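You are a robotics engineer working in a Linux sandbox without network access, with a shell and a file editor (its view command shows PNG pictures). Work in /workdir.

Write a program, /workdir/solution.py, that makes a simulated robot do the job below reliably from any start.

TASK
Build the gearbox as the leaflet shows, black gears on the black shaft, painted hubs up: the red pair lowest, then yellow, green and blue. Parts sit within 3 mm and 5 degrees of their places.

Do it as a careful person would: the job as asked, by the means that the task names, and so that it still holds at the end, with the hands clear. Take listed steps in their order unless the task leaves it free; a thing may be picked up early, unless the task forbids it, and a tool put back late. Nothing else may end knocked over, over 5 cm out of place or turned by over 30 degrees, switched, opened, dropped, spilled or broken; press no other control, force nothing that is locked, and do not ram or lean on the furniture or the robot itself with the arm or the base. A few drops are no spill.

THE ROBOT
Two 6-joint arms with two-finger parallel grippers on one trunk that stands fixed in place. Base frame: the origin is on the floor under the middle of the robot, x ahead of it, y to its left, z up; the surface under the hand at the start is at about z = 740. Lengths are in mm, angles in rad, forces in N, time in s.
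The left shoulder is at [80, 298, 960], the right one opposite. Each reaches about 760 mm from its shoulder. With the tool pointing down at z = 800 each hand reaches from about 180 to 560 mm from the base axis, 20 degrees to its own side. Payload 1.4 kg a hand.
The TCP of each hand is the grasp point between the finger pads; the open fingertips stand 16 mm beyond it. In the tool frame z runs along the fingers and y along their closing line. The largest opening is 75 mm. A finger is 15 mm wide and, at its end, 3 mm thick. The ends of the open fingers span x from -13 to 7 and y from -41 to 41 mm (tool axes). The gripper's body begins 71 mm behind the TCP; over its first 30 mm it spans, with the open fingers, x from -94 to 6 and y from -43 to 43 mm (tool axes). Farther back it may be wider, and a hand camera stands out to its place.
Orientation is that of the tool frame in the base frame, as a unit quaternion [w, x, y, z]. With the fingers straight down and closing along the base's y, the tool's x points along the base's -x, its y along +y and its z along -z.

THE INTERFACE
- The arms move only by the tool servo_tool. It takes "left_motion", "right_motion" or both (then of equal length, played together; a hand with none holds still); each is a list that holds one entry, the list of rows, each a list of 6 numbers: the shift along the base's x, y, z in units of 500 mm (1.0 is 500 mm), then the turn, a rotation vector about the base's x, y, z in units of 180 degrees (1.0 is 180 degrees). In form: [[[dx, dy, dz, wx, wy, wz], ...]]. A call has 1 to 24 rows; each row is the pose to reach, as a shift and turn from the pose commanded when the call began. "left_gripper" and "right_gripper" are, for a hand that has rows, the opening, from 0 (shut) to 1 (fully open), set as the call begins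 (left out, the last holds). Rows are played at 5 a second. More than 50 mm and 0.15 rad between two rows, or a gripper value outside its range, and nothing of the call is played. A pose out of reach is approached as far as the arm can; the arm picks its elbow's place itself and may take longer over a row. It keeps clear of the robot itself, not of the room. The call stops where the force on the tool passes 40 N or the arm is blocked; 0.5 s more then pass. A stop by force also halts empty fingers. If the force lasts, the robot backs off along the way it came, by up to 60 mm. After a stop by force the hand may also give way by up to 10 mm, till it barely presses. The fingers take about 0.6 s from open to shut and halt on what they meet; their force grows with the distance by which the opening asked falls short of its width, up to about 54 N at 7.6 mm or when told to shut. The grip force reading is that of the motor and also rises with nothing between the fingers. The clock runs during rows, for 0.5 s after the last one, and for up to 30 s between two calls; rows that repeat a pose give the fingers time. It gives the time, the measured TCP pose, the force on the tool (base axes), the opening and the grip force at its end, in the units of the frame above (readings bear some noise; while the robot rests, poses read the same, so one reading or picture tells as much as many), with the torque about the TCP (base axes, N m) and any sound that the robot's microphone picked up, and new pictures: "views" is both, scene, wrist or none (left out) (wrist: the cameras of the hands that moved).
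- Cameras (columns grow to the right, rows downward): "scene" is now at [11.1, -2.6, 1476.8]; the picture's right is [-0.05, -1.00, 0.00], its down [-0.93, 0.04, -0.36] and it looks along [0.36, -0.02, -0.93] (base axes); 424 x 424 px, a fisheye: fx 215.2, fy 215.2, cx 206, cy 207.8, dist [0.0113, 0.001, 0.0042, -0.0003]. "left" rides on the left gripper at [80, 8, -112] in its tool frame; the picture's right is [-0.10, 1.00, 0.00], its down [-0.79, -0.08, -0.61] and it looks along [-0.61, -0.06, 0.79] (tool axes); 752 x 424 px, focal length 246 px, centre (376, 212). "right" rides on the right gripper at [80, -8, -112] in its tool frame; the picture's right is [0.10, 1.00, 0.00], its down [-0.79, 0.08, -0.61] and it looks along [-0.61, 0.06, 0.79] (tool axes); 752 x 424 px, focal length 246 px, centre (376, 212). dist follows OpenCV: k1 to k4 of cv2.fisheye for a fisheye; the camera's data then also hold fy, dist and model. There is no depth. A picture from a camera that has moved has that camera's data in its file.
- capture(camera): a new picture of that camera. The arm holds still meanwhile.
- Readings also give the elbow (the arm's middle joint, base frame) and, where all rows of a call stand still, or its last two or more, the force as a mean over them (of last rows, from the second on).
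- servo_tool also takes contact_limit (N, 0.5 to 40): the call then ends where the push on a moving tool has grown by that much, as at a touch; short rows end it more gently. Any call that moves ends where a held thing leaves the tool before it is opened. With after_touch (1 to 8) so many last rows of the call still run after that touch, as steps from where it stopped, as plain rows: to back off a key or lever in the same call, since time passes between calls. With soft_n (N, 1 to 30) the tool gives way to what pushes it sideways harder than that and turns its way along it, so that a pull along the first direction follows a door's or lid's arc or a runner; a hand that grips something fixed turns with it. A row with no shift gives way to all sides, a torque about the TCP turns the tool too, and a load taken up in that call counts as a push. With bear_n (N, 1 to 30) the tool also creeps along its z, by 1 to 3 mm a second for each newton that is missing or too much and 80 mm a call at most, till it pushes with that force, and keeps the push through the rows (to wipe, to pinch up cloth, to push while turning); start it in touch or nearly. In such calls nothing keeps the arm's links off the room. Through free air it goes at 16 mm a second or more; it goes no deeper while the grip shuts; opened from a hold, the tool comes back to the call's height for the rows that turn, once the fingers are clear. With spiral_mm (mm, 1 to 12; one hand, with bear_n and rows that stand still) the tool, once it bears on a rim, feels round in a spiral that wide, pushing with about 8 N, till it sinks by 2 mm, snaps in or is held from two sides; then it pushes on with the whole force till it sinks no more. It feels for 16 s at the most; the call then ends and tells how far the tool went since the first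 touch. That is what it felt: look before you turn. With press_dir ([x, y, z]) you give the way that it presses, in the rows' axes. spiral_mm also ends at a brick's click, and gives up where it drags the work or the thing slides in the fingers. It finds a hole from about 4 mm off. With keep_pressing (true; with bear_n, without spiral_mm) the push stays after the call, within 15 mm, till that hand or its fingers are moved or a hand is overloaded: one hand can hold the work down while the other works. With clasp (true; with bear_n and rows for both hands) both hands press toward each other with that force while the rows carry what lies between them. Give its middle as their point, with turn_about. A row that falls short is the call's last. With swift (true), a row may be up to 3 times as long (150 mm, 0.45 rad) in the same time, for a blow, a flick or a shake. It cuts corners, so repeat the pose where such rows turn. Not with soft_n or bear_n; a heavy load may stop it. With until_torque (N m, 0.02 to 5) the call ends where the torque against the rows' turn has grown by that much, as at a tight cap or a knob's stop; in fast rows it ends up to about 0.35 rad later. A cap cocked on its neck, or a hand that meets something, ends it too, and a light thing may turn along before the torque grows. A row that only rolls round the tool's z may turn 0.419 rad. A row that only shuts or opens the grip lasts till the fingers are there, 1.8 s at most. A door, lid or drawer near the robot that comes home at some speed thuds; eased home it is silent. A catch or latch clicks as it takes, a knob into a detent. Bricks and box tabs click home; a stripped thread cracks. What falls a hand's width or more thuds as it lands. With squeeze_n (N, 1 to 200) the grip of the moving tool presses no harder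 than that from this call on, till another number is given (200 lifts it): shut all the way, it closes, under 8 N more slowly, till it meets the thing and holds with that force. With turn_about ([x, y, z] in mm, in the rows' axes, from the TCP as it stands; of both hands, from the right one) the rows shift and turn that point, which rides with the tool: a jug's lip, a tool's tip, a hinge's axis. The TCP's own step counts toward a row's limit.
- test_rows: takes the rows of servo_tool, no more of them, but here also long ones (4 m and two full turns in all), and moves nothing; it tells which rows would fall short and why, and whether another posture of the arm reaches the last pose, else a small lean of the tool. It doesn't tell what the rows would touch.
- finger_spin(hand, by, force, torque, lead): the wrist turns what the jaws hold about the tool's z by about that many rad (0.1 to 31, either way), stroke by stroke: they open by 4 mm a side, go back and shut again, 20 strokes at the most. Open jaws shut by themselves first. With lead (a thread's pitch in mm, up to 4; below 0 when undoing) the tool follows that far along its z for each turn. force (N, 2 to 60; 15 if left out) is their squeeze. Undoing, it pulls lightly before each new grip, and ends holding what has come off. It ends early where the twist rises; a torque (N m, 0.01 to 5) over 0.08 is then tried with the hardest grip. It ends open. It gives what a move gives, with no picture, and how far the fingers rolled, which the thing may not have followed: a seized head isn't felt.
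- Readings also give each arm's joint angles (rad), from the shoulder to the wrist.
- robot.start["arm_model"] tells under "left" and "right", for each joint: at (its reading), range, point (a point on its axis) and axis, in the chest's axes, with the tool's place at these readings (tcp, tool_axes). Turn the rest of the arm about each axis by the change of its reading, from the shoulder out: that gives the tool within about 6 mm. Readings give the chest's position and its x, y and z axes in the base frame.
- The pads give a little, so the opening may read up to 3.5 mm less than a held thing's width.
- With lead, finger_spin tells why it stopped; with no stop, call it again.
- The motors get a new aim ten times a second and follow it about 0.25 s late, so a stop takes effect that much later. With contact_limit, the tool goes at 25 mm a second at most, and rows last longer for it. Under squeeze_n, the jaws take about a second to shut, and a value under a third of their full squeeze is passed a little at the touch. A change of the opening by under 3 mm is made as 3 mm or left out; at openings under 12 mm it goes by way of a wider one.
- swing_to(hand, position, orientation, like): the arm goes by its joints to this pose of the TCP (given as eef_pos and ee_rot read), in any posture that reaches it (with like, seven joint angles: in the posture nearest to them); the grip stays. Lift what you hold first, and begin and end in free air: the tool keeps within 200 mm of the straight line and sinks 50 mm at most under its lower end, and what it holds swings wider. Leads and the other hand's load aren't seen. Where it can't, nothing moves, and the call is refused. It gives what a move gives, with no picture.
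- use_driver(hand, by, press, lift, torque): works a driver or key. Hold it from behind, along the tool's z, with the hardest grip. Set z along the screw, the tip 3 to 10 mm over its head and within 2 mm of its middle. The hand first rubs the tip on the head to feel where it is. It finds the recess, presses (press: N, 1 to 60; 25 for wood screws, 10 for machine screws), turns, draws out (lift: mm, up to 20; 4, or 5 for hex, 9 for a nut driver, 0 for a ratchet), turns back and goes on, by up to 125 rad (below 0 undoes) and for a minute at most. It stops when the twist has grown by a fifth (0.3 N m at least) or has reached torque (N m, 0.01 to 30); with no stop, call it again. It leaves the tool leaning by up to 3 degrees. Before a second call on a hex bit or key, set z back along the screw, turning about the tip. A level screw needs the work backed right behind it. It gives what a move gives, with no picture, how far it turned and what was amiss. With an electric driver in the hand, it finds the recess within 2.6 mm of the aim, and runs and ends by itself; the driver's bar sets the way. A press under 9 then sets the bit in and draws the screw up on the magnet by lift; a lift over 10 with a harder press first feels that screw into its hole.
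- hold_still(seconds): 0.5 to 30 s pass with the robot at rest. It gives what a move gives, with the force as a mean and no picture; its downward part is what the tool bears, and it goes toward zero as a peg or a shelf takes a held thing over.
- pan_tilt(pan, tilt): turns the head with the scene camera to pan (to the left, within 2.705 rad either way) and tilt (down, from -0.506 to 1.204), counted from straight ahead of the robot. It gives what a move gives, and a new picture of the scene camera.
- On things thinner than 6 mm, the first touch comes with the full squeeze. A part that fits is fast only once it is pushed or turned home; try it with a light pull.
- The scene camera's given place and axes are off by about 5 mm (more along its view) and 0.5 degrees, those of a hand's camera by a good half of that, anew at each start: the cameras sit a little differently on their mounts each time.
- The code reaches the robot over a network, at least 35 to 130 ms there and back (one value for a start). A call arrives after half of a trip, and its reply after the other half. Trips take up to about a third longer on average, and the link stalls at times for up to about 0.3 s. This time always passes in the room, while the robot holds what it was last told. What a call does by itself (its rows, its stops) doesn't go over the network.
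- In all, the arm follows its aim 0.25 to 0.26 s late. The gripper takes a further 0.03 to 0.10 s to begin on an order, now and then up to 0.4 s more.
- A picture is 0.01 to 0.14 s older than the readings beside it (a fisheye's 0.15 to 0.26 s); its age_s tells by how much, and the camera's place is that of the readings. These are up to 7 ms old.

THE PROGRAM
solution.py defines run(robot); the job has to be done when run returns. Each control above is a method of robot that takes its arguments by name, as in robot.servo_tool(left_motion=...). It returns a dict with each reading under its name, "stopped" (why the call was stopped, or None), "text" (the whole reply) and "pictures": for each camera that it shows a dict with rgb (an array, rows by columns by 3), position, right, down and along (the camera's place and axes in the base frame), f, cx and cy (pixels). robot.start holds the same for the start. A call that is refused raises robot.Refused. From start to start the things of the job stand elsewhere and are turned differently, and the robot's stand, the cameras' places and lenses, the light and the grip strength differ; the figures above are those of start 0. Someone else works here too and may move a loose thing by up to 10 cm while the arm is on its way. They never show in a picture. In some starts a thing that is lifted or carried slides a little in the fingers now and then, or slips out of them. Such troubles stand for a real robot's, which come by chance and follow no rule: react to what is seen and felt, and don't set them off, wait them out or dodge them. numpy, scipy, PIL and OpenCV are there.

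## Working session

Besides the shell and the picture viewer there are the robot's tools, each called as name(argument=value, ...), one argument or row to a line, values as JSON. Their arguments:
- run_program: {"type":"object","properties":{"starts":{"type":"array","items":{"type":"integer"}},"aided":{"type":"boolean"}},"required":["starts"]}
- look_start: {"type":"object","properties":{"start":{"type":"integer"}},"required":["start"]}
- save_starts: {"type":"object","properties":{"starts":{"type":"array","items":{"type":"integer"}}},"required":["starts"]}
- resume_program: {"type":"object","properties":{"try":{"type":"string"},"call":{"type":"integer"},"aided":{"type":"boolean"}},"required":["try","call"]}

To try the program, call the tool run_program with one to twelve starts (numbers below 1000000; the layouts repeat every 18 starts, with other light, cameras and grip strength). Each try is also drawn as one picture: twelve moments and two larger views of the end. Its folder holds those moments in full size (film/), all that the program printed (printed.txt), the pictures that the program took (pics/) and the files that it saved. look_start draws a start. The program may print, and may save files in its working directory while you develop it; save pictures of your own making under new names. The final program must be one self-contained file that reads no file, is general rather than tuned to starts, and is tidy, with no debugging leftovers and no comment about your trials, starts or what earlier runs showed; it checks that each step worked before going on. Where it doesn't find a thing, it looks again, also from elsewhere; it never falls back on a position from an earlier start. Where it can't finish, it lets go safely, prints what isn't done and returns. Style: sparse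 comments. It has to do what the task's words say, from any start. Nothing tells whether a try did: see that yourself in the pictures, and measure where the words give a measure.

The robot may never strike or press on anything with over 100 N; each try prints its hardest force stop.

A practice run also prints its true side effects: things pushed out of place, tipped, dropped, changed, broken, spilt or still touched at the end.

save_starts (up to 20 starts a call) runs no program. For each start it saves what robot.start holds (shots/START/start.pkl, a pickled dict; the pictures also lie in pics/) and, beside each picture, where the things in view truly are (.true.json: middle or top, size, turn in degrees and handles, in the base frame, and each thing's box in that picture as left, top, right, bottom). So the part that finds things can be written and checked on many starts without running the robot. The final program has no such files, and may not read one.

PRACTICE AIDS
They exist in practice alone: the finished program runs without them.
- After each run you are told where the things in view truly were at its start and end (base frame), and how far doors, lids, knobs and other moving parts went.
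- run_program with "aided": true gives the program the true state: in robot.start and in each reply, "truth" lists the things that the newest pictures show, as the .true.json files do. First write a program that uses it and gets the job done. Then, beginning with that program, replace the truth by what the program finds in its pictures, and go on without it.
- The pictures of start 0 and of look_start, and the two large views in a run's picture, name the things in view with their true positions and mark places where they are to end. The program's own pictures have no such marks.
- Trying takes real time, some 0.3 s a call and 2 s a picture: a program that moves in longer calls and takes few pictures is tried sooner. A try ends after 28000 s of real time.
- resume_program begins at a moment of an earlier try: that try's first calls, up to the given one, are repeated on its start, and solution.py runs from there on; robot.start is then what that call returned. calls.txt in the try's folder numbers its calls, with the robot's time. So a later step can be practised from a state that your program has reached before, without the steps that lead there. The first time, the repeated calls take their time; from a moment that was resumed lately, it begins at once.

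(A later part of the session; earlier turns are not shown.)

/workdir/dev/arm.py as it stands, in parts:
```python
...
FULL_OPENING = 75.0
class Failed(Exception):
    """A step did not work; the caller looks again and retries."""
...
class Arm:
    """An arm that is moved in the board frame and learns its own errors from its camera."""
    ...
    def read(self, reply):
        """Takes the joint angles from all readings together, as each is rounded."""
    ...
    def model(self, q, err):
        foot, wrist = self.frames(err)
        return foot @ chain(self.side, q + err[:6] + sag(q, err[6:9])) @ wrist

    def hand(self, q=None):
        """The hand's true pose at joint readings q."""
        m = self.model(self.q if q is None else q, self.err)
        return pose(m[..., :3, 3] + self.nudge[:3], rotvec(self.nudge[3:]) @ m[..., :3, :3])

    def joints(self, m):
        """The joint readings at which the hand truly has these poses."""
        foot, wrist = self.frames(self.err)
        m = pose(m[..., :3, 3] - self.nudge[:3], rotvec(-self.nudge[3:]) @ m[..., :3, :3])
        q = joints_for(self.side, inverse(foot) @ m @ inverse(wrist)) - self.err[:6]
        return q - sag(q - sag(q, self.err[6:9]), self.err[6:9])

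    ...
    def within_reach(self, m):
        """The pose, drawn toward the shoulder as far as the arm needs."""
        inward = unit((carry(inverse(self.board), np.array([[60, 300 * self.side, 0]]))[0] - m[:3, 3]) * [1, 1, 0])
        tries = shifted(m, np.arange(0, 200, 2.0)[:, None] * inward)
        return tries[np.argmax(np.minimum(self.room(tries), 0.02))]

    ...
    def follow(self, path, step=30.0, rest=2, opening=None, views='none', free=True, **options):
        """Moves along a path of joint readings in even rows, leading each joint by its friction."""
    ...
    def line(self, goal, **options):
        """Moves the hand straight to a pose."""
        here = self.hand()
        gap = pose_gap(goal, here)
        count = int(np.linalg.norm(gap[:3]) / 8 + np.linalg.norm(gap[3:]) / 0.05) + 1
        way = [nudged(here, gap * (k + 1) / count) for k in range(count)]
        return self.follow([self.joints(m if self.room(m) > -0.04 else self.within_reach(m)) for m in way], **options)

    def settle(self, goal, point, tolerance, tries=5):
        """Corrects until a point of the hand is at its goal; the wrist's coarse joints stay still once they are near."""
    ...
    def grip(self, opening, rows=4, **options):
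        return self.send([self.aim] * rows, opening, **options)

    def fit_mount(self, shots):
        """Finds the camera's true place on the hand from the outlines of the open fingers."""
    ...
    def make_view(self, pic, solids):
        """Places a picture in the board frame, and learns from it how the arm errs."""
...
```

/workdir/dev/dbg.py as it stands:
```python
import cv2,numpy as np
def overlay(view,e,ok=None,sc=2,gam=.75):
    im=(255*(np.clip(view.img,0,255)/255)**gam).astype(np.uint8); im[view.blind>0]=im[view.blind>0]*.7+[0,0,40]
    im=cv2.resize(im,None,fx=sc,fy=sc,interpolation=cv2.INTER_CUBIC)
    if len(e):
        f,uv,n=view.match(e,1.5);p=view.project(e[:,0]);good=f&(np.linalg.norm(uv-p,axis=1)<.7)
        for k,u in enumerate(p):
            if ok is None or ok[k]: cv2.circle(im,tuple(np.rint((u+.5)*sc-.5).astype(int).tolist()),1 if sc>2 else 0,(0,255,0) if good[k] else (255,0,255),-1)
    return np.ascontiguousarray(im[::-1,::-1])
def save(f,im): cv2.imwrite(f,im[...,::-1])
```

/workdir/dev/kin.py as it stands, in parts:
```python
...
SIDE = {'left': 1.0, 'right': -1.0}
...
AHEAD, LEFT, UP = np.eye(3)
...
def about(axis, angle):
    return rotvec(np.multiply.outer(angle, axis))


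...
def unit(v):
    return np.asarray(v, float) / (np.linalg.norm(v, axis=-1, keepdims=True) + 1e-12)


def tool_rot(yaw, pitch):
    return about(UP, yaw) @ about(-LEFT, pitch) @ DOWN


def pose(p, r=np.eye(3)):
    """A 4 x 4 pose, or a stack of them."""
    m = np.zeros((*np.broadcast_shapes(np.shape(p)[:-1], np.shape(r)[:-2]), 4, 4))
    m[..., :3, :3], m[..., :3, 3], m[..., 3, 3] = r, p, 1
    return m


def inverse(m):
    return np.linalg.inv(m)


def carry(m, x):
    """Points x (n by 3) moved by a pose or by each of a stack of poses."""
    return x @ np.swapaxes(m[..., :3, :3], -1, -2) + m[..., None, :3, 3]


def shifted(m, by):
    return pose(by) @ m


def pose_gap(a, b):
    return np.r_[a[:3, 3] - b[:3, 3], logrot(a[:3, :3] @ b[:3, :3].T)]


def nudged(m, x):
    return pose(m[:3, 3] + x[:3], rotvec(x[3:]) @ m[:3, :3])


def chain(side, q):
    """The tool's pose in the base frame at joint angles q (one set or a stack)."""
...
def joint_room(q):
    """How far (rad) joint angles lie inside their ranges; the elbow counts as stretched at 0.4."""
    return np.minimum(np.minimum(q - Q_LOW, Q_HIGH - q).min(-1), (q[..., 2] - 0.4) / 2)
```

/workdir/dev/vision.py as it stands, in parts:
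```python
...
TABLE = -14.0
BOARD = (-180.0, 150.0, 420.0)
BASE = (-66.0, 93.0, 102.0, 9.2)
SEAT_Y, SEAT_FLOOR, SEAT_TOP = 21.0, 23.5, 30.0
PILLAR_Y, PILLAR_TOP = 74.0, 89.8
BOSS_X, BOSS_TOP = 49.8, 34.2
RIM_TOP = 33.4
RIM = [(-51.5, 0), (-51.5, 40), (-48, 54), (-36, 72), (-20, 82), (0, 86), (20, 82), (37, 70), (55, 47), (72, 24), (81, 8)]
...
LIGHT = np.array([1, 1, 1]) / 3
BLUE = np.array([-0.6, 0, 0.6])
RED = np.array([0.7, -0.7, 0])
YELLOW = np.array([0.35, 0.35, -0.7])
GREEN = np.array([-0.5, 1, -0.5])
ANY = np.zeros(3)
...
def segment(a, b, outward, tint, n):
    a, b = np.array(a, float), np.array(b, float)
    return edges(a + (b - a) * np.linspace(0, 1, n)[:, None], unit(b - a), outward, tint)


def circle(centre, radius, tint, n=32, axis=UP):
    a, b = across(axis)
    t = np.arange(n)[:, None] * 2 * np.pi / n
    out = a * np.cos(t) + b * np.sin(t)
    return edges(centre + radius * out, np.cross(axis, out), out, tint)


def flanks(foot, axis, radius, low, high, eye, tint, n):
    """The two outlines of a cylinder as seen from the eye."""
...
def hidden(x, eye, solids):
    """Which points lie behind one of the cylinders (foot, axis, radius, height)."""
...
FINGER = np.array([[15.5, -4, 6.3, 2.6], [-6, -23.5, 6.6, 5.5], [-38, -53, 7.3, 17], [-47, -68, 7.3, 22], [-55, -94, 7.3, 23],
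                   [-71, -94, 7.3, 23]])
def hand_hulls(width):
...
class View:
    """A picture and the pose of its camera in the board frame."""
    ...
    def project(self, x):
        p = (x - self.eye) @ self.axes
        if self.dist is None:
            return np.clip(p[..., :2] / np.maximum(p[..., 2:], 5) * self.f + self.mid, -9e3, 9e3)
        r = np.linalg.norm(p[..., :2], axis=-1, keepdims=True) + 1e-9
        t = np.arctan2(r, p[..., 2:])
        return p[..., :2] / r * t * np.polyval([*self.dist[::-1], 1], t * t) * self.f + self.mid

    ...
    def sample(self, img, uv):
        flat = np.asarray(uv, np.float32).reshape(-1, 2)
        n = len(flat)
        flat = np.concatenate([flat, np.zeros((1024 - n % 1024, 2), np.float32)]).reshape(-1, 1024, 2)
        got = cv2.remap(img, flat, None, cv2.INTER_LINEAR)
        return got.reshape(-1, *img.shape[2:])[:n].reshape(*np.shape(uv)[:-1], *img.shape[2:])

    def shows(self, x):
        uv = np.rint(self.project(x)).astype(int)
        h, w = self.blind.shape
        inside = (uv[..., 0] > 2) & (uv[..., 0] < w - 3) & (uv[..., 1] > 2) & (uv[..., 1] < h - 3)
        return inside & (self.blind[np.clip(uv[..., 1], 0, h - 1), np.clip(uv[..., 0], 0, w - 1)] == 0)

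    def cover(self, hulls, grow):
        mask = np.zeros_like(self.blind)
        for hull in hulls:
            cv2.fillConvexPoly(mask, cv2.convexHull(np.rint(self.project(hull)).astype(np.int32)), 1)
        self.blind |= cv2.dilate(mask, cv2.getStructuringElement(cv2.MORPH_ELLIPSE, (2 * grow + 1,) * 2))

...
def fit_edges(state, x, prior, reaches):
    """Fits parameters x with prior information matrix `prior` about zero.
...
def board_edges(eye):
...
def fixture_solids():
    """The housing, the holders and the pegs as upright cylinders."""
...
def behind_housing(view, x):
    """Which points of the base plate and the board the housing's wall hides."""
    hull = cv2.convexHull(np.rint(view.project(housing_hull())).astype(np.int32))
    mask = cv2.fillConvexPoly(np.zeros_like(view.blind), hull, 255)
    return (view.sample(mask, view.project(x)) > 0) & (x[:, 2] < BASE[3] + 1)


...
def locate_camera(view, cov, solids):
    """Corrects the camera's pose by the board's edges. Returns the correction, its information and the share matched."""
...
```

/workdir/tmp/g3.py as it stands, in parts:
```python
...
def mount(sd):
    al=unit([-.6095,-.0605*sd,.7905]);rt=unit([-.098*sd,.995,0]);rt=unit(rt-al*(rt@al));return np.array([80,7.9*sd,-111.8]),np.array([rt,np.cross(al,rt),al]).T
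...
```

```bash
cd /workdir; cat > dev/parts.py <<'E'
import numpy as np
from kin import *
from vision import *

BORE, HUB = 7.6, 10.55


class Round:
    """A kind of turned part: its sections (from, to, radius) along z, and where the fingers may take it."""
    spins = pose(np.zeros(3), about(UP, np.radians(np.arange(0, 360, 10))))

    def __init__(self, name, sections, stuff, grips, rings=(), paint=None):
        self.name, self.sections, self.stuff, self.grips, self.rings, self.paint = name, sections, stuff, grips, rings, paint
        self.height, self.radius = sections[-1][1], max(r for _, _, r in sections)
        self.middle = UP * self.height / 2

    def solids(self):
        return [(UP * low, UP, r, high - low) for low, high, r in self.sections]

    def edges(self, eye):
        out = [circle(UP * z, r, tint, 36) for z, r, tint in self.rings if (eye[2] - z) * (z - self.middle[2]) > 0]
        tint = OUTLINE[self.stuff]
        for low, high, r in self.sections:
            if self.paint is None:
                out += [circle(UP * z, r, ANY, int(8 + 1.5 * r)) for z in (low, high)]
                if high - low > 8:
                    out.append(flanks(np.zeros(3), UP, r, low + 2, high - 2, eye, tint, int((high - low) / 2)))
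        return np.concatenate(out)

    def grasps(self):
        """Tool poses in the part's frame, and the widths there."""
        turns = tool_rot(0, np.radians(np.arange(-180, 180, 5)))
        tools = np.concatenate([pose(UP * z - turns @ PAD, turns) for z in self.grips])
        return tools, np.full(len(tools), 2 * self.radius)


class Plate:
    """The end plate, with its bar along y and its arm along x."""
    name, stuff, paint, height, radius = 'end plate', 'steel', 'brass', 14.0, 87.0
    middle, spins = UP * 5, np.eye(4)[None]
    holes = [(0, PILLAR_Y), (0, -PILLAR_Y), (BOSS_X, 0)]

    def solids(self):
        discs = [(0, y, 13, 10) for y in np.r_[-74:-30:11, 41:75:11]] + [(x, 0, 12, 10) for x in (26, 38, 50)]
        discs += [(0, y, 20, 10) for y in (-21, -7, 7, 21)] + [(0, y, 14, 14) for y in (-21, 21)]
        return [(np.array([x, y, 0.0]), UP, r, h) for x, y, r, h in discs]

    def edges(self, eye):
        out = [circle([x, y, 10], 4.25, -LIGHT, 14) for x, y in self.holes] + [segment([-20, -19, 10], [-20, 19, 10], -AHEAD, ANY, 12)]
        for s in (1, -1):
            end = circle([0, s * PILLAR_Y, 10], 13, ANY, 28)
            out += [circle([0, s * SEAT_Y, 13.4], 14, YELLOW, 32), circle([0, s * SEAT_Y, 13.4], BORE, -YELLOW, 20),
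                    end[s * end[:, 2, 1] > 0], segment([23, s * 12, 10], [49, s * 12, 10], s * LEFT, ANY, 9)]
            out += [segment([x, s * 40, 10], [x, s * 73, 10], np.sign(x) * AHEAD, ANY, 11) for x in (13, -13)]
        return np.concatenate(out)

    def grasps(self):
        places = [((0, y), yaw, width) for y, width in ((-56, 26), (-45, 26), (-21, 40), (21, 40), (45, 26), (56, 26)) for yaw in (90, -90)]
        places += [((x, 0), yaw, 24) for x in (30, 40) for yaw in (0, 180)]
        pitches = np.radians(np.arange(-30, 60, 5))
        turns = [tool_rot(np.radians(yaw), pitches) for _, yaw, _ in places]
        tools = np.concatenate([pose([*at, 7.7] - r @ PAD, r) for (at, _, _), r in zip(places, turns)])
        return tools, np.repeat([width for _, _, width in places], len(pitches)).astype(float)


# The point of the finger pads that a part's axis passes through, in the tool frame.
PAD = np.array([1.5, 0, 11.5])
PAINTS = {'red': RED, 'yellow': YELLOW, 'green': GREEN, 'blue': BLUE}
OUTLINE = {'black': -LIGHT, 'steel': ANY, 'brass': YELLOW}


def gear(stuff, paint, diameter):
    rings = [(13, HUB, PAINTS[paint]), (13, BORE, -PAINTS[paint])]
    name = f"{'black' if stuff == 'black' else 'silver'} gear with the {paint} hub"
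    return Round(name, [(0, 10, diameter / 2), (10, 13, HUB)], stuff, (5.5, 7.7), rings, paint)


def shaft(name, stuff, length):
    return Round(name, [(0, 3.5, 4), (3.5, length - 3.5, 7.5), (length - 3.5, length, 4)], stuff, (length - 22, length - 12))


BEARING = Round('ball bearing', [(0, 11, 17.5)], 'steel', (7.7, 9, 10.3),
                [(z, r, s * RED) for z in (0, 11) for r, s in ((14.6, 1), (10.4, -1))])
MAIN_SHAFT, OUTPUT_SHAFT = shaft('black shaft', 'black', 100), shaft('silver shaft', 'steel', 94)
BLACK_GEARS = [gear('black', paint, d) for paint, d in zip(PAINTS, (25, 31, 35, 40))]
SILVER_GEARS = [gear('steel', paint, d) for paint, d in zip(PAINTS, (58, 52, 47, 43))]
WASHER = Round('thrust washer', [(0, 2, 13)], 'brass', (2.5,), [(2, 13, YELLOW), (2, BORE, -YELLOW)])
DRUM = Round('shift drum', [(0, 18, 4), (18, 74, 14), (74, 88, 4), (88, 91, 2)], 'steel', (50, 62))
DOWEL = Round('dowel pin', [(0, 2, 2), (2, 20, 4), (20, 22, 2)], 'steel', (16.5, 18))
PLATE = Plate()


class Part:
    def __init__(self, kind, at):
        self.kind, self.at = kind, at
        self.fitted = False

    @property
    def centre(self):
        return self.at[:3, 3] + self.at[:3, :3] @ self.kind.middle

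    def solids(self, shrink=0.3):
        return [(self.at[:3, 3] + self.at[:3, :3] @ foot + shrink * self.at[:3, 2], self.at[:3, 2], r - shrink, h - 2 * shrink)
                for foot, _, r, h in self.kind.solids()]

    def outline(self):
        """Points all over the part, in its own frame."""
        return np.concatenate([circle(foot + z * UP, r, ANY, int(6 + r))[:, 0] for foot, _, r, h in self.kind.solids()
                               for z in np.linspace(0, h, int(h / 8) + 2)])

    def posts(self):
        """The part as upright posts (x, y, radius, top)."""
        if abs(self.at[2, 2]) > 0.995:
            return np.array([[*foot[:2], r, max(foot[2], foot[2] + h * axis[2])] for foot, axis, r, h in self.solids(0)])
        x = carry(self.at, self.outline())
        return np.c_[x[:, :2], np.full(len(x), 1.5), x[:, 2]]


def moved_edges(e, m):
    out = e.copy()
    out[:, :3] = e[:, :3] @ m[:3, :3].T
    out[:, 0] += m[:3, 3]
    return out


def fit_part(part, views, spread, solids=(), reaches=(5, 3, 2, 1.5), held=False):
    """Refines a part's pose by its edges. spread is the prior covariance; returns the share of edges found."""
    start, middle = part.at, pose(part.kind.middle)
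    models = [part.kind.edges(carry(inverse(start), view.eye[None])[0]) for view in views]

    def usable(view, e):
        seen = view.inside(e[:, 0]) if held else view.shows(e[:, 0])
        return seen & ~hidden(e[:, 0], view.eye, [*part.solids(), *solids])

    def state(x):
        part.at = nudged(start @ middle, x) @ inverse(middle)
        placed = [moved_edges(e, part.at) for e in models]
        return [(view, e, lambda view=view, e=e: usable(view, e)) for view, e in zip(views, placed)]

    return fit_edges(state, np.zeros(6), np.linalg.inv(spread), reaches)[2]


def doubt(mm, degrees):
    """A pose covariance from spreads along and about the board's axes."""
    return np.diag(np.r_[np.broadcast_to(mm, 3), np.radians(np.broadcast_to(degrees, 3))] ** 2)
E
python3 - <<'E'
s=open('/workdir/dev/vision.py').read()
s=s.replace('''    def shows(self, x):
        uv = np.rint(self.project(x)).astype(int)
        h, w = self.blind.shape
        inside = (uv[..., 0] > 2) & (uv[..., 0] < w - 3) & (uv[..., 1] > 2) & (uv[..., 1] < h - 3)
        return inside & (self.blind[np.clip(uv[..., 1], 0, h - 1), np.clip(uv[..., 0], 0, w - 1)] == 0)
''','''    def inside(self, x):
        uv = self.project(x)
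        return np.all((uv > 3) & (uv < np.array(self.blind.shape[::-1]) - 4), -1)

    def shows(self, x):
        return self.inside(x) & (self.sample(self.blind, self.project(x)) == 0)
''')
open('/workdir/dev/vision.py','w').write(s)
E
cat > dev/plan.py <<'E'
import numpy as np
from kin import *
from vision import *
from parts import *

SAFE_HEIGHT = 128.0


def box_points(low, high, step):
    """Points on the faces of a box."""
    grid = np.stack(np.meshgrid(*[np.linspace(a, b, int((b - a) / step) + 2) for a, b in zip(low, high)]), -1).reshape(-1, 3)
    return grid[np.any((grid == low) | (grid == high), 1)]


def hand_points(opening):
    """Points on the hand in the tool frame."""
    finger = []
    for z in (15.5, 13, 9, 4, -1, -6, -12, -19, -27, -36, -46, -55):
        back, front, thick = (np.interp(-z, -FINGER[:, 0], FINGER[:, k]) for k in (1, 2, 3))
        finger += [[x, opening / 2 + y, z] for x in np.linspace(back, front, int((front - back) / 11) + 2) for y in (0, thick)]
    motor = [[-44 + 30 * np.cos(t), 30 * np.sin(t), z] for t in np.arange(10) * np.pi / 5 for z in (-115, -135, -155, -180, -205)]
    stalk = [[x, y, -115 - 0.15 * x] for x in range(-10, 70, 14) for y in (-12, 12)]
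    return np.concatenate([finger, np.multiply(finger, [1, -1, 1]), box_points([-94, -48, -100], [10, 48, -57], 16),
                           motor, stalk, box_points([72, -24, -138], [100, 24, -106], 14)])


def fixture_posts():
    rim = np.array([[x, s * y] for s in (1, -1) for x, y in RIM[::s]])
    wall = np.concatenate([np.linspace(a, b, int(np.linalg.norm(b - a) / 6) + 1, endpoint=False) for a, b in zip(rim, rim[1:])])
    return np.array([[*foot[:2], r + 0.4, h + 0.4] for foot, _, r, h in fixture_solids()]
                    + [[0, s * SEAT_Y, 23.4, SEAT_TOP] for s in (1, -1)] + [[x, y, 3, RIM_TOP] for x, y in wall])


def gap(side, above):
    return np.where((side > 0) & (above > 0), np.hypot(side, above), np.maximum(side, above))


def ground_gap(x):
    """Distance of points from the table, the board, the housing's base and the leaflet."""
    out = x[..., 2] - TABLE
    for near, far, half, top in ((*BOARD, 0), BASE):
        side = np.maximum(np.maximum(near - x[..., 0], x[..., 0] - far), np.abs(x[..., 1]) - half)
        out = np.minimum(out, gap(side, x[..., 2] - top))
    return np.minimum(out, gap(np.abs(x[..., 1] + 55) - 280, 0.87 * (165 + 0.55 * x[..., 2] - x[..., 0])))


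def crowding(hands, opening, posts):
    """A cost for each hand pose: zero with room all round, infinite where the hand would touch."""
    points = hand_points(opening)
    lever = np.linalg.norm(points * [1, 0, 1] - PAD, axis=1)
    x = carry(hands, points).astype(np.float32)
    ratio = (ground_gap(x) / (1 + 0.08 * lever)).min(1)
    low, high = x.min((0, 1)) - 25, x.max((0, 1)) + 25
    posts = posts[np.all((posts[:, :2] + posts[:, 2:3] > low[:2]) & (posts[:, :2] - posts[:, 2:3] < high[:2]), 1)].astype(np.float32)
    for i in np.flatnonzero(ratio > 0.3):
        near = x[i, :, 2] < posts[:, 3].max(initial=-99) + 20
        if near.any():
            p = x[i, near, None]
            side = np.hypot(p[..., 0] - posts[:, 0], p[..., 1] - posts[:, 1]) - posts[:, 2]
            need = (1 + 0.08 * lever[near])[:, None]
            ratio[i] = min(ratio[i], (gap(side / (need + 3), (p[..., 2] - posts[:, 3]) / need)).min())
    return np.where(ratio > 0.3, 12 * np.maximum(1 - ratio, 0) ** 2, np.inf)


def strain(arm, hands):
    """A cost for each hand pose: small in easy postures, infinite out of reach."""
    q = arm.joints(hands)
    room = joint_room(q)
    awkward = 0.25 * (q[..., 4] - np.pi / 2) ** 2 + 0.08 * q[..., 5] ** 2 + 0.6 * (1 + hands[..., 2, 2])
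    return np.where(room > 0, awkward + 60 * np.maximum(0.12 - room, 0) ** 2, np.inf)


def best_hands(arm, at, kind, tools, openings, posts, rise, lifts=(0,)):
    """For each grasp the cheapest hand pose with the part at this pose, spun about its axis and lifted as allowed."""
    hands = (at @ kind.spins)[None] @ tools[:, None]
    base = np.maximum(strain(arm, hands), strain(arm, shifted(hands, UP * rise)))
    best, chosen = np.full(len(tools), np.inf), hands[:, 0].copy()
    for lift in lifts:
        cost = np.where(base + 0.03 * lift < best[:, None], base + 0.03 * lift, np.inf)
        cost[np.isfinite(cost) & (cost > np.sort(cost, 1)[:, min(17, cost.shape[1] - 1), None])] = np.inf
        for opening in np.unique(openings):
            todo = np.isfinite(cost) & (openings == opening)[:, None]
            if todo.any():
                cost[todo] += crowding(shifted(hands[todo], UP * lift), opening, posts)
        better, k = cost.min(1) < best, cost.argmin(1)
        best[better], chosen[better] = cost.min(1)[better], shifted(hands[better, k[better]], UP * lift)
    return best, chosen
E
cat > dev/job.py <<'E'
import numpy as np
from kin import *
from vision import *
from arm import *
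from parts import *
from plan import *

SHAFT_FOOT, BEARING_TOP = 12.0, SEAT_FLOOR + 11
PARKED = np.array([-0.55, 0.1, 1.75, 1.35, 1.57, 0.0])
# The direction, in the tool frame, of the strip that a hand's camera sees below the fingers.
SIGHT = unit([-0.28, 0, 0.96])


class Step:
    """One part's place: where its foot ends, at what height it engages, and how far it may slide down by itself."""

    def __init__(self, kind, x, y, z, entry, slide=0.0, onto=None):
        self.kind, self.at, self.entry, self.slide, self.onto = kind, pose([x, y, z]), entry, slide, onto
        self.part = None


def leaflet():
    steps = [Step(BEARING, 0, s * SEAT_Y, SEAT_FLOOR, SEAT_TOP, 2.5) for s in (1, -1)]
    shafts = [Step(kind, 0, s * SEAT_Y, SHAFT_FOOT, BEARING_TOP) for kind, s in ((MAIN_SHAFT, 1), (OUTPUT_SHAFT, -1))]
    steps += shafts
    for level, pair in enumerate([*zip(BLACK_GEARS, SILVER_GEARS), (WASHER, WASHER)]):
        z = BEARING_TOP + 13 * level
        for kind, shaft_step in zip(pair, shafts):
            top = SHAFT_FOOT + shaft_step.kind.height
            steps.append(Step(kind, *shaft_step.at[:2, 3], z, top, max(top - z - 16, 6), shaft_step))
    steps.append(Step(DRUM, BOSS_X, 0, BOSS_TOP - 18, BOSS_TOP))
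    steps += [Step(DOWEL, 0, s * PILLAR_Y, PILLAR_TOP - 10, PILLAR_TOP, 2) for s in (1, -1)]
    return steps + [Step(PLATE, 0, 0, PILLAR_TOP, SHAFT_FOOT + MAIN_SHAFT.height)]


class Job:
    def __init__(self, robot):
        self.robot = robot
        self.arms = [Arm(robot, name, robot.start) for name in SIDE]
        self.steps, self.parts, self.views = leaflet(), [], []
        self.held, self.in_hand = None, np.eye(4)

    def solids(self, but=None):
        return fixture_solids() + [s for part in self.parts if part is not but for s in part.solids()]

    def posts(self, but=None):
        return np.concatenate([fixture_posts(), *[part.posts() for part in self.parts if part is not but]])

    def look(self, arm):
        if arm.name not in arm.reply.get('pictures', {}):
            arm.grip(None, 1, views='wrist')
        if self.held:
            self.held.at = arm.hand() @ self.in_hand
        view = arm.make_view(arm.reply['pictures'][arm.name], self.solids())
        self.views.append(view)
        log('view', len(self.views) - 1, arm.name, 'share', view.share, view.surprise[:3], np.degrees(view.surprise[3:]))  # DBG
        return view

    def carried_points(self, arm):
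        points = hand_points(arm.width)
        return points if self.held is None else np.r_[points, carry(self.in_hand, self.held.outline())]

    def aloft(self, arm, hand):
        """The pose above this one at which the hand and its load clear everything."""
        low = carry(hand, self.carried_points(arm))[:, 2].min()
        return arm.within_reach(shifted(hand, UP * max(SAFE_HEIGHT - low, 0)))

    def swing(self, arm, q, **options):
        """Rises clear of everything and goes by the joints to readings q."""
        for other in self.arms:
            if other is not arm and np.abs(other.q - PARKED).max() > 0.1:
                self.park(other)
        self.rise(arm)
        self.sweep(arm, q, **options)

    def rise(self, arm):
        above = self.aloft(arm, arm.hand())
        if above[2, 3] > arm.hand()[2, 3] + 4:
            self.must(arm.line(above, rest=0))

    def sweep(self, arm, q, **options):
        path, points = np.linspace(arm.q, q, 25)[1:], self.carried_points(arm)
        for _ in range(40):
            x = carry(arm.hand(path), points)
            low = (x[..., 2].min(1) < SAFE_HEIGHT - 6) | (ground_gap(x).min(1) < 20)
            if not low[:-1].any():
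                break
            path[:-1, 1] -= 0.01 * low[:-1]
        self.must(arm.follow(path, step=36, **options))

    def park(self, arm):
        self.rise(arm)
        self.sweep(arm, PARKED, rest=0)

    def travel(self, arm, hand, **options):
        above = self.aloft(arm, hand)
        if above[2, 3] < hand[2, 3] + 4:
            return self.swing(arm, arm.joints(above), **options)
        self.swing(arm, arm.joints(above), rest=0)
        self.must(arm.line(hand, **options))

    @staticmethod
    def must(stopped):
        if stopped:
            raise Failed(f'the arm was stopped ({stopped})')

    def viewpoint(self, arm, point, turn=0.0, distance=280.0):
        """A hand pose, clear of everything, from which the camera sees this point."""
        to = carry(arm.board, np.array([point], float))[0] - [60, 300 * arm.side, 0]
        turns = inverse(arm.board)[:3, :3] @ tool_rot(np.arctan2(to[1], to[0]) + turn, np.radians(np.arange(-10, 60, 5)))
        hands = pose(point - turns @ (distance * SIGHT + arm.mount[:3, 3]), turns)
        return self.aloft(arm, hands[np.argmax(np.minimum(arm.room(hands), 0.15))])

    def look_at(self, arm, point, turn=0.0, distance=280.0):
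        self.swing(arm, arm.joints(self.viewpoint(arm, point, turn, distance)), views='wrist', opening=FULL_OPENING)
        return self.look(arm)

    def find_board(self):
        self.robot.servo_tool(**{arm.name + '_motion': [[[0, 0, 0, 0, 0, 0]]] for arm in self.arms})
        for arm in self.arms:
            self.must(arm.follow(np.linspace(arm.q, PARKED, 10)[1:], opening=FULL_OPENING, rest=0))
        for pan in (0.0, 0.3, -0.3):
            board, quality = find_board(self.robot.pan_tilt(pan=pan, tilt=1.0)['pictures']['scene'])
            if quality > 0.5:
                for arm in self.arms:
                    arm.board = board
                return
        raise Failed('the board is not in sight')

    def calibrate(self, arm):
        shots = []
        for turn, distance in ((0.3 * arm.side, 330), (-0.4 * arm.side, 300)):
            self.swing(arm, arm.joints(self.viewpoint(arm, [0, 0, 20], turn, distance)), views='wrist')
            shots.append(arm.reply)
        share = arm.fit_mount([(reply['pictures'][arm.name], reply[arm.name + '_gripper_width']) for reply in shots])
        log('mount', share, arm.mount[:3, 3])  # DBG
        for reply in shots:
            arm.read(reply)
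            self.look(arm)

    def survey(self, arm):
        for x, y, turn in ((-140, 120, -0.3), (-140, 350, 0.3), (80, 360, -0.3), (80, 150, 0.35)):
            self.look_at(arm, [x, arm.side * y, 0], arm.side * turn)

    def plan(self, part, step):
        best = (np.inf,)
        tools, widths = part.kind.grasps()
        posts, lifts = self.posts(part), [h for h in (0, 2, 4, 7, 12, 20, 30, 42) if h <= step.slide]
        for arm in self.arms:
            pick, at_pick = best_hands(arm, part.at, part.kind, tools, np.minimum(widths + 13, FULL_OPENING), posts, 25)
            ok = np.flatnonzero(np.isfinite(pick))
            if len(ok):
                place, _ = best_hands(arm, step.at, part.kind, tools[ok], widths[ok] + 6, posts, step.entry - step.at[2, 3] + 10, lifts)
                cost = pick[ok] + place + 0.02 * np.linalg.norm(tools[ok, :3, 3] + tools[ok, :3, :3] @ PAD - part.kind.middle, axis=1)
                k = cost.argmin()
                log('plan', arm.name, part.kind.name, pick[ok[k]], place[k], 'pitch', np.degrees(np.arctan2(tools[ok[k], 0, 2], -tools[ok[k], 2, 2])))  # DBG
                best = min(best, (cost[k], arm, inverse(part.at) @ at_pick[ok[k]], widths[ok[k]]), key=lambda b: b[0])
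        return best

    def pick(self, arm, part, tool, width):
        opening = min(width + 13, FULL_OPENING)
        self.swing(arm, arm.joints(self.aloft(arm, part.at @ tool)), views='wrist', opening=opening)
        for height in (None, 35):
            if height:
                self.must(arm.line(arm.within_reach(shifted(part.at @ tool, UP * height)), views='wrist'))
            view, before = self.look(arm), part.centre
            share = fit_part(part, [view], doubt([3, 3, 0.3], [0.3, 0.3, 3 if part.kind is PLATE else 0.01]), self.solids(part))
            log('refit', share, part.centre, part.centre - before)  # DBG
        goal = part.at @ tool
        self.must(arm.line(shifted(goal, UP * 4), step=12))
        log('settled', arm.settle(goal, PAD, 0.8), pose_gap(arm.hand(), goal)[:3])  # DBG
        arm.grip(0, 6)
        log('gripped', arm.width, width, pose_gap(arm.hand(), goal)[:3])  # DBG
        if abs(arm.width - width + 1) > 4:
            raise Failed('the grasp missed')
        self.held, self.in_hand = part, inverse(arm.hand()) @ part.at
        self.in_hand[1, 3] -= (self.in_hand @ np.r_[tool[:3, 3] + tool[:3, :3] @ PAD, 1])[1]
        self.must(arm.line(shifted(arm.hand(), UP * 25), step=8, rest=0))

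    def measure_held(self, arm, view):
        part = self.held
        part.at = view.hand @ self.in_hand
        axes = np.kron(np.eye(2), view.hand[:3, :3])
        share = fit_part(part, [view], axes @ doubt([2, 0.5, 2], [1, 3, 1]) @ axes.T, held=True)
        new = inverse(view.hand) @ part.at
        log('in hand', share, pose_gap(new, self.in_hand)[:3], np.degrees(pose_gap(new, self.in_hand)[3:]))  # DBG
        self.in_hand = new
        return share

    def fit(self, arm, step):
        part, posts = self.held, self.posts(self.held)
        lifts, rise = [h for h in (0, 2, 4, 7, 12, 20, 30, 42) if h <= step.slide], step.entry - step.at[2, 3]
        cost, hands = best_hands(arm, step.at, part.kind, inverse(self.in_hand)[None], np.array([arm.width + 7]), posts, rise + 10, lifts)
        if not np.isfinite(cost[0]):
            raise Failed('no way to place')
        end = hands[0] @ self.in_hand
        log('place', cost, end[:3, 3], np.degrees(arm.joints(hands[0])))  # DBG
        entry = shifted(end, UP * (step.entry - end[2, 3]))
        self.travel(arm, arm.within_reach(shifted(entry, UP * 22) @ inverse(self.in_hand)), views='wrist')
        view = self.look(arm)
        self.measure_held(arm, view)
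        if step.onto:
            shaft_part = step.onto.part
            share = fit_part(shaft_part, [view], doubt([1, 1, 0.3], [1.5, 1.5, 0.01]), self.solids(shaft_part))
            top = carry(shaft_part.at, UP[None] * shaft_part.kind.height)[0]
            log('shaft top', share, top)  # DBG
            entry[:2, 3] = top[:2]
        tool = inverse(self.in_hand)
        self.must(arm.line(shifted(entry, UP * 6) @ tool, step=10))
        miss = arm.settle(shifted(entry, UP * 2) @ tool, self.in_hand[:3, 3], 0.5)
        log('above', miss, (arm.hand() @ self.in_hand)[:3, 3])  # DBG
        first = shifted(entry, -UP * min(8, entry[2, 3] - end[2, 3]))
        stopped = arm.line(first @ tool, step=2.5, free=False)
        log('entered', stopped, (arm.hand() @ self.in_hand)[:3, 3], arm.reply[arm.name + '_force'])  # DBG
        stopped = arm.line(shifted(end, -UP * 4) @ tool, step=4, free=False, contact_limit=14)
        log('down', stopped, (arm.hand() @ self.in_hand)[:3, 3], arm.reply[arm.name + '_force'])  # DBG
        arm.grip(arm.width + 8, 4)
        self.held = None
        part.at, part.fitted, step.part = step.at.copy(), True, part
        self.must(arm.line(arm.within_reach(shifted(arm.hand(), UP * 45)), step=12, views='wrist'))
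        view = self.look(arm)
        share = fit_part(part, [view], doubt([1, 1, 3], [2, 2, 1]), self.solids(part))
        log('placed', share, part.at[:3, 3], np.degrees(part.at[:2, 2]))  # DBG

    def build(self):
        for step in self.steps:
            if step.part:
                continue
            loose = [part for part in self.parts if part.kind is step.kind and not part.fitted]
            part = min(loose, key=lambda p: np.linalg.norm(p.centre - step.at[:3, 3] * 5))
            log('=====', step.kind.name, part.centre)  # DBG
            _, arm, tool, width = self.plan(part, step)
            self.pick(arm, part, tool, width)
            self.fit(arm, step)
            checkpoint(self)  # DBG
E
cat > dev/harness.py <<'E'
"""Development only: logging, recording, checkpoints, truth."""
import builtins,pickle,numpy as np,copy
np.set_printoptions(suppress=True,precision=2,linewidth=200)
STATE={'calls':0,'truth':{},'log':[],'clock':0}
def log(*a):
    print(f"[{STATE['calls']}]",*[f'{x:.2f}' if isinstance(x,(float,np.floating)) else x for x in a])
class Recorder:
    def __init__(s,robot): s._r=robot; s.start=robot.start; s.Refused=robot.Refused; s.note(s.start,'start',{})
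    def note(s,r,name,kw):
        STATE['log'].append((name,kw,r)); STATE['last']=r
    def __getattr__(s,name):
        def call(**kw):
            r=getattr(s._r,name)(**kw); STATE['calls']+=1; s.note(r,name,kw)
            if r.get('stopped'): log('STOPPED',r['stopped'])
            return r
        return call
def checkpoint(job):
    d=dict(arms=[{k:v for k,v in a.__dict__.items() if k not in('robot',)} for a in job.arms],calls=STATE['calls'],
           parts=[(p.kind.name,{k:v for k,v in p.__dict__.items() if k!='kind'}) for p in job.parts],
           steps=[job.parts.index(s.part) if s.part in job.parts else None for s in job.steps])
    pickle.dump(d,open(f"cp_{STATE['calls']}.pkl",'wb')); log('checkpoint')
def restore(job,f):
    import parts as P
    d=pickle.load(open(f,'rb')); STATE['calls']=d['calls']
    for a,x in zip(job.arms,d['arms']): a.__dict__.update(x)
    K={s.kind.name:s.kind for s in job.steps}
    job.parts=[]
    for n,x in d['parts']:
        p=P.Part(K[n],None); p.__dict__.update(x); job.parts.append(p)
    for s,i in zip(job.steps,d['steps']): s.part=None if i is None else job.parts[i]
def dump(job):
    pickle.dump(STATE['log'],open('log.pkl','wb'))
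    V=[]
    for v in job.views:
        v=copy.copy(v); v.img=v.img.astype(np.uint8); v.__dict__.pop('maps',None); V.append(v)
    pickle.dump(V,open('views.pkl','wb'))
builtins.log=log; builtins.checkpoint=checkpoint
NAMES={'main shaft':'black shaft','output shaft':'silver shaft'}
for a,b,c in zip(('smallest','small','large','largest'),('largest','large','small','smallest'),('red','yellow','green','blue')):
    NAMES[a+' black gear']=f'black gear with the {c} hub'; NAMES[b+' silver gear']=f'silver gear with the {c} hub'
def truth_parts(job):
    import parts as P, kin
    T={}
    for _,_,r in STATE['log']:
        for t in r.get('truth') or []: T[(t['name'],tuple(np.round(np.array(t['centre'])/15)))]=t
    o=np.array([t['centre'] for t in T.values() if t['name']=='main shaft'][0])-[105,150,50]
    K={s.kind.name:s.kind for s in job.steps}; out=[]
    for t in T.values():
        k=K.get(NAMES.get(t['name'],t['name']))
        if k is None: continue
        c=np.array(t['centre'])-o; c[2]=t['foot_top_z'][0]-754
        at=kin.pose(c) if k is not P.PLATE else kin.pose(c-[0,21,0],kin.about(kin.UP,np.pi/2))
        out.append(P.Part(k,at))
    return out
E
cat > solution.py <<'E'
import sys,traceback; sys.path.insert(0,'/workdir/dev')
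from harness import *
from job import *
def run(robot):
    job=Job(Recorder(robot))
    try:
        job.find_board()
        for arm in job.arms[::-1]:
            job.calibrate(arm); job.survey(arm)
        job.parts=truth_parts(job); log(len(job.parts)); checkpoint(job)
        job.steps=job.steps[:4]
        job.build()
    except Exception: traceback.print_exc(file=sys.stdout)
    dump(job)
E
python3 -c "
import sys; sys.path.insert(0,'dev')
from job import *
print(chain(1,PARKED)[:3,3], len(hand_points(40)))"
```

```text
[265.06009399 425.56807504 975.51628167] 558
```

run_program(
  starts=[0],
  aided=true,
)

```text
start 0: the program ran to its end; ended at 107 s after 46 calls; force stops 0; side effects: none; picture: runs/009_start0/film.png
truly, at the start (base frame, mm): ball bearing middle [348.0, 295.0, 759.0], turned 147.0 degrees; main shaft middle [624.0, 210.0, 804.0], turned -90.0 degrees; thrust washer middle [624.0, 285.0, 763.0], turned -90.0 degrees; dowel pin middle [506.0, 290.0, 765.0], turned 117.0 degrees; ball bearing middle [348.0, -16.0, 759.0], turned -30.0 degrees; output shaft middle [624.0, -90.0, 801.0], turned -90.0 degrees; thrust washer middle [624.0, -165.0, 763.0], turned -90.0 degrees; dowel pin middle [656.0, -164.0, 765.0], turned -122.0 degrees; smallest black gear middle [457.0, 327.0, 760.0], turned -16.0 degrees; largest silver gear middle [457.0, -227.0, 760.0], turned 23.0 degrees; small black gear middle [589.0, 381.0, 760.0], turned 66.0 degrees; large silver gear middle [570.0, -304.0, 760.0], turned 147.0 degrees; large black gear middle [353.0, 234.0, 760.0], turned -56.0 degrees; small silver gear middle [554.0, -109.0, 760.0], turned -110.0 degrees; largest black gear middle [377.0, 127.0, 760.0],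 turned -127.0 degrees; smallest silver gear middle [400.0, -94.0, 760.0], turned -107.0 degrees
truly, at the end (base frame, mm): ball bearing middle [517.0, 84.0, 789.0], turned 75.0 degrees; ball bearing middle [400.0, 38.0, 759.0], turned -31.0 degrees; output shaft middle [624.0, -90.0, 801.0], turned -90.0 degrees; thrust washer middle [624.0, -165.0, 763.0], turned -90.0 degrees; dowel pin middle [656.0, -164.0, 765.0], turned -122.0 degrees; largest silver gear middle [457.0, -227.0, 760.0], turned 23.0 degrees; large silver gear middle [570.0, -304.0, 760.0], turned 147.0 degrees; small silver gear middle [554.0, -109.0, 760.0], turned -110.0 degrees; largest black gear middle [377.0, 127.0, 760.0], turned -127.0 degrees; smallest silver gear middle [400.0, -94.0, 760.0], turned -107.0 degrees; shift drum middle [380.0, -203.0, 799.0], turned -87.0 degrees; end plate middle [459.0, 411.0, 770.0], turned 0.0 degrees; gearbox board middle [504.0, 60.0, 758.0], turned -90.0 degrees; gearbox case middle [533.0, 60.0, 799.0], turned -90.0 degrees; gearbox leaflet middle [799.0, -35.0, 873.0], turned -86.0 degrees
-0.15 -0.85] [ 0.11 -0.3  -0.38]
[8] view 3 right share 0.91 [ 0.07 -0.33 -1.99] [0.23 0.09 0.22]
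[9] view 4 right share 0.90 [-0.69 -1.32 -1.02] [ 0.13  0.01 -0.23]
[10] view 5 right share 0.83 [-0.34  0.43 -0.67] [-0.07  0.09  0.11]
[13] mount 0.93 [  77.33    7.88 -111.48]
[13] view 6 left share 0.97 [3.91 5.97 0.88] [ 3.27  2.54 -0.3 ]
[13] view 7 left share 0.91 [ 0.6  -0.83  1.07] [0.12 0.42 0.03]
[14] view 8 left share 0.94 [ 1.82 -1.18 -1.44] [-0.32 -0.51  0.06]
[15] view 9 left share 0.89 [ 3.78 -1.42 -0.18] [-0.6  -0.15  0.14]
[16] view 10 left share 0.86 [ 0.21  0.91 -2.09] [-0.09  0.05  0.23]
[17] view 11 left share 0.80 [-1.34  0.26  0.08] [ 0.02 -0.16 -0.02]
[17] 18
[17] checkpoint
[17] ===== ball bearing [-171.   235.     5.5]
[17] plan left ball bearing 0.00 0.16 pitch 5.00
[17] plan right ball bearing 0.18 inf pitch 45.00
[18] view 12 left share 0.94 [ 0.61 -0.03  0.09] [-0.    0.25 -0.07]
[18] refit 0.81 [-171.31  235.68    5.44] [-0.31  0.68 -0.06]
[19] view 13 left share 0.83 [-0.44  0.98  0.88] [ 0.1  -0.04  0.03]
[19] refit 0.83 [-171.29  235.75    5.39] [ 0.02  0.06 -0.06]
[22] settled 0.52 [ 0.46  0.37 -0.26]
[23] gripped 33.80 35.00 [-1.46  0.68 -0.29]
[24] place [1.13] [-0.  21.  25.5] [ 27.86  67.28  39.51  66.18  85.   -41.12]
[27] view 14 left share 0.50 [-1.27  0.51  0.21] [0.   0.28 0.14]
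[27] in hand 0.88 [ 0.14 -0.01 -0.07] [ 0.11 -0.87 -0.01]
[33] above 1.48 [-1.07 21.96 32.62]
[34] entered None [-2.65 24.88 30.37] [2.5, -0.7, 8.5]
[35] down None [-3.88 23.81 28.95] [-2.0, 2.1, 9.3]
[37] view 15 left share 0.03 [ 0.06 -0.05  0.11] [-0.03 -0.01 -0.01]
[37] placed 0.14 [-0.05 21.14 22.31] [0.34 0.1 ]
[37] checkpoint
[37] ===== ball bearing [-171.   -76.     5.5]
[37] plan left ball bearing 0.00 0.28 pitch 0.00
[37] plan right ball bearing 0.03 6.50 pitch -15.00
[39] view 16 left share 0.09 [0.28 0.18 0.09] [ 0.06 -0.07  0.02]
[39] refit 0.14 [-171.8   -75.06    5.5 ] [-0.8   0.94 -0.  ]
[40] view 17 left share 0.85 [ 0.59  0.88 -0.4 ] [0.25 0.   0.03]
[40] refit 0.04 [-171.13  -74.19    5.5 ] [0.67 0.87 0.  ]
[45] settled 0.43 [0.05 0.28 0.34]
[46] gripped 0.00 35.00 [ 1.13 -0.93  0.22]
Traceback (most recent call last):
  File "solution.py", line 12, in run
    job.build()
    ~~~~~~~~~^^
  File "/workdir/dev/job.py", line 233, in build
    self.pick(arm, part, tool, width)
    ~~~~~~~~~^^^^^^^^^^^^^^^^^^^^^^^^
  File "/workdir/dev/job.py", line 175, in pick
    raise Failed('the grasp missed')
arm.Failed: the grasp missed
```

```bash
cd /workdir; cat > tmp/ov.py <<'E'
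import sys,pickle; sys.path.insert(0,'/workdir/dev')
from harness import *
from job import *
from dbg import *
run=sys.argv[1];V=pickle.load(open(f'runs/{run}/views.pkl','rb'));ims=[]
for k in sys.argv[3:]:
    v=V[int(k)];v.img=v.img.astype(np.float32);e=board_edges(v.eye)
    ims.append(overlay(v,e,v.shows(e[:,0])&~hidden(e[:,0],v.eye,fixture_solids())&~behind_housing(v,e[:,0]),sc=float(sys.argv[2])))
save('tmp/a.png',np.vstack(ims))
E
python3 tmp/ov.py 009_start0 1.3 14 15; cat runs/009_start0/calls.txt | sed -n '22,38p' | tr '\n' ';'
```

```text
22 61.5 s servo_tool;23 63.6 s servo_tool;24 65.4 s servo_tool;25 67.3 s servo_tool;26 70.4 s servo_tool;27 72.0 s servo_tool;28 73.5 s servo_tool;29 74.8 s servo_tool;30 76.2 s servo_tool;31 77.4 s servo_tool;32 78.6 s servo_tool;33 79.9 s servo_tool;34 81.5 s servo_tool;35 83.2 s servo_tool;36 84.8 s servo_tool;37 87.1 s servo_tool;38 93.8 s servo_tool;
```

View /workdir/tmp/a.png

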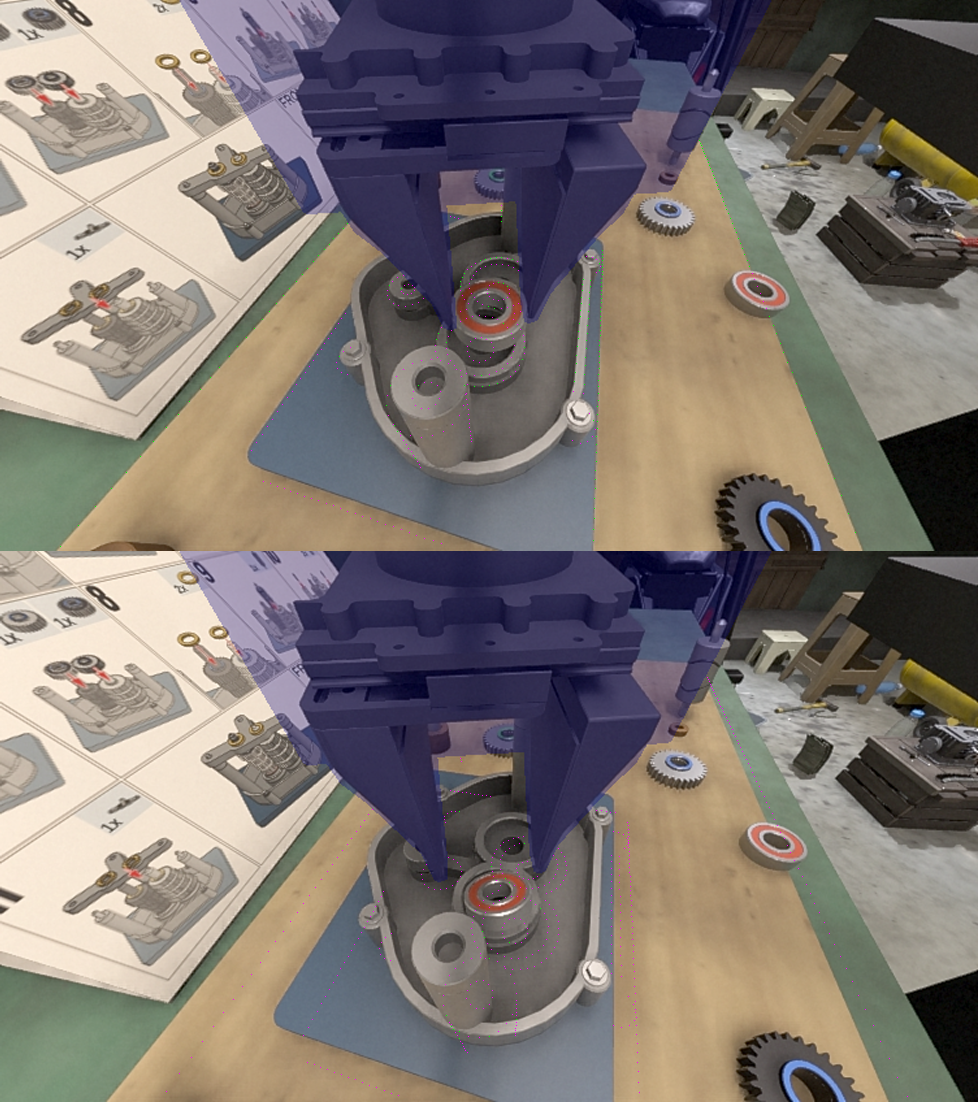

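```bash
cd /workdir; cat > tmp/t2.py <<'E'
import sys,pickle; sys.path.insert(0,'/workdir/dev')
from harness import *
from job import *
L=pickle.load(open('runs/009_start0/log.pkl','rb'));V=pickle.load(open('runs/009_start0/views.pkl','rb'))
class R: start=L[0][2]
job=Job(R);restore(job,'runs/009_start0/cp_17.pkl');a=job.arms[0]
for i,(n,kw,r) in enumerate(L):
    if i>11 and 'left' in r.get('pictures',{}):
        a.read(r);g=a.model(a.q,a.err)@a.mount
        v=View(r['pictures']['left'],a.mount);v.cover(hand_hulls(a.width),2);v.place(g)
        x,info,sh=locate_camera(v,doubt(5,3),job.solids())
        J=np.array([pose_gap(a.model(a.q+1e-4*d,a.err)@a.mount,g)/1e-4 for d in np.eye(6)]).T
        print(i,round(sh,2),x[:3],np.degrees(x[3:]),'dq',np.degrees(np.linalg.solve(J,x)),'q',np.degrees(a.q).round(),r['pictures']['left']['age_s'])
for i in range(27,38):
    a.read(L[i][2]);print(i,np.degrees(a.q),(a.hand()[:3,3]))
E
python3 tmp/t2.py
```

```text
12 0.97 [0.11 0.21 0.16] [ 0.08  0.06 -0.02] dq [-0.02  0.09 -0.16  0.16  0.03 -0.04] q [31. 41. 50. 74. 95. 20.] 0.015
13 0.93 [ 0.1  -0.18  0.58] [ 0.12  0.08 -0.05] dq [ 0.04  0.17 -0.37  0.33  0.07 -0.03] q [ 26.  43.  53.  71.  84. -24.] 0.021
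14 0.98 [-0.34 -0.28 -0.44] [-0.09 -0.01 -0.08] dq [ 0.07 -0.08  0.19 -0.16 -0.08 -0.02] q [ 25.  39.  70.  77.  90. -11.] 0.013
15 0.9 [ 0.36 -0.77  0.26] [ 0.   -0.1   0.07] dq [ 0.09 -0.05 -0.02 -0.03 -0.06  0.15] q [-23.  40.  69.  78.  87.  14.] 0.041
16 0.86 [-0.72  0.53 -1.22] [-0.06 -0.21  0.25] dq [-0.14 -0.43  1.   -0.77 -0.08  0.13] q [-14.  52.  45.  65.  84. -17.] 0.016
17 0.83 [-1.08  0.26 -0.11] [ 0.01 -0.16  0.01] dq [ 0.   -0.67  1.21 -0.69  0.05  0.  ] q [12. 52. 43. 67. 95. 22.] 0.027
18 0.94 [0.96 0.07 0.42] [-0.02  0.34 -0.07] dq [ 0.01  0.38 -0.39  0.35 -0.03 -0.06] q [  0.   9. 113.  50.  89.   1.] 0.018
19 0.82 [-0.36  1.23  1.09] [0.04 0.24 0.08] dq [-0.26 -0.05 -0.11  0.41  0.03 -0.18] q [  1.  17. 125.  30.  89.   1.] 0.017
27 0.69 [-2.14  5.05  0.18] [-0.14  0.16  0.23] dq [-0.44 -2.44  4.74 -2.2  -0.21 -0.2 ] q [ 28.  67.  33.  73.  85. -41.] 0.025
37 0.8 [-8.89  7.13 -9.97] [0.44 1.78 0.11] dq [ -0.29 -10.99  24.68 -11.85  -0.47  -0.13] q [ 28.  70.  24.  76.  86. -41.] 0.03
39 0.87 [ 3.7  -1.21  5.08] [-1.63 -1.37 -0.06] dq [-0.25 -0.37 -1.56 -0.24 -0.03 -0.29] q [48. 46. 58. 75. 88. -1.] 0.017
40 0.83 [-0.06  2.29  0.02] [ 0.08  0.13 -0.14] dq [-0.15 -0.33  0.69 -0.2  -0.03 -0.3 ] q [48. 49. 72. 57. 88. -1.] 0.026
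27 [ 28.04  67.38  33.25  72.78  84.88 -41.09] [-3.21 20.33 73.29]
28 [ 28.14  69.84  32.2   71.56  86.08 -41.31] [ 1.46 21.06 56.9 ]
29 [ 28.16  70.38  31.65  71.49  86.01 -41.3 ] [ 2.31 20.18 54.58]
30 [ 28.03  70.85  31.11  71.78  86.15 -41.43] [ 2.92 21.65 52.97]
31 [ 28.21  70.87  30.41  72.39  86.22 -41.42] [ 2.48 20.36 55.85]
32 [ 28.19  70.27  32.49  71.42  86.31 -41.4 ] [ 0.25 22.06 52.17]
33 [ 28.22  70.69  31.28  72.32  86.31 -41.41] [ 0.24 21.79 53.9 ]
34 [ 27.92  68.88  35.37  70.03  86.09 -41.4 ] [-1.31 24.78 51.66]
35 [ 28.1   69.01  35.44  69.99  86.11 -41.21] [-2.48 23.68 50.24]
36 [ 28.11  68.64  37.02  68.5   86.32 -40.9 ] [-2.09 23.87 46.48]
37 [ 28.01  70.24  23.73  75.87  86.25 -40.94] [12.77 16.22 89.7 ]
```

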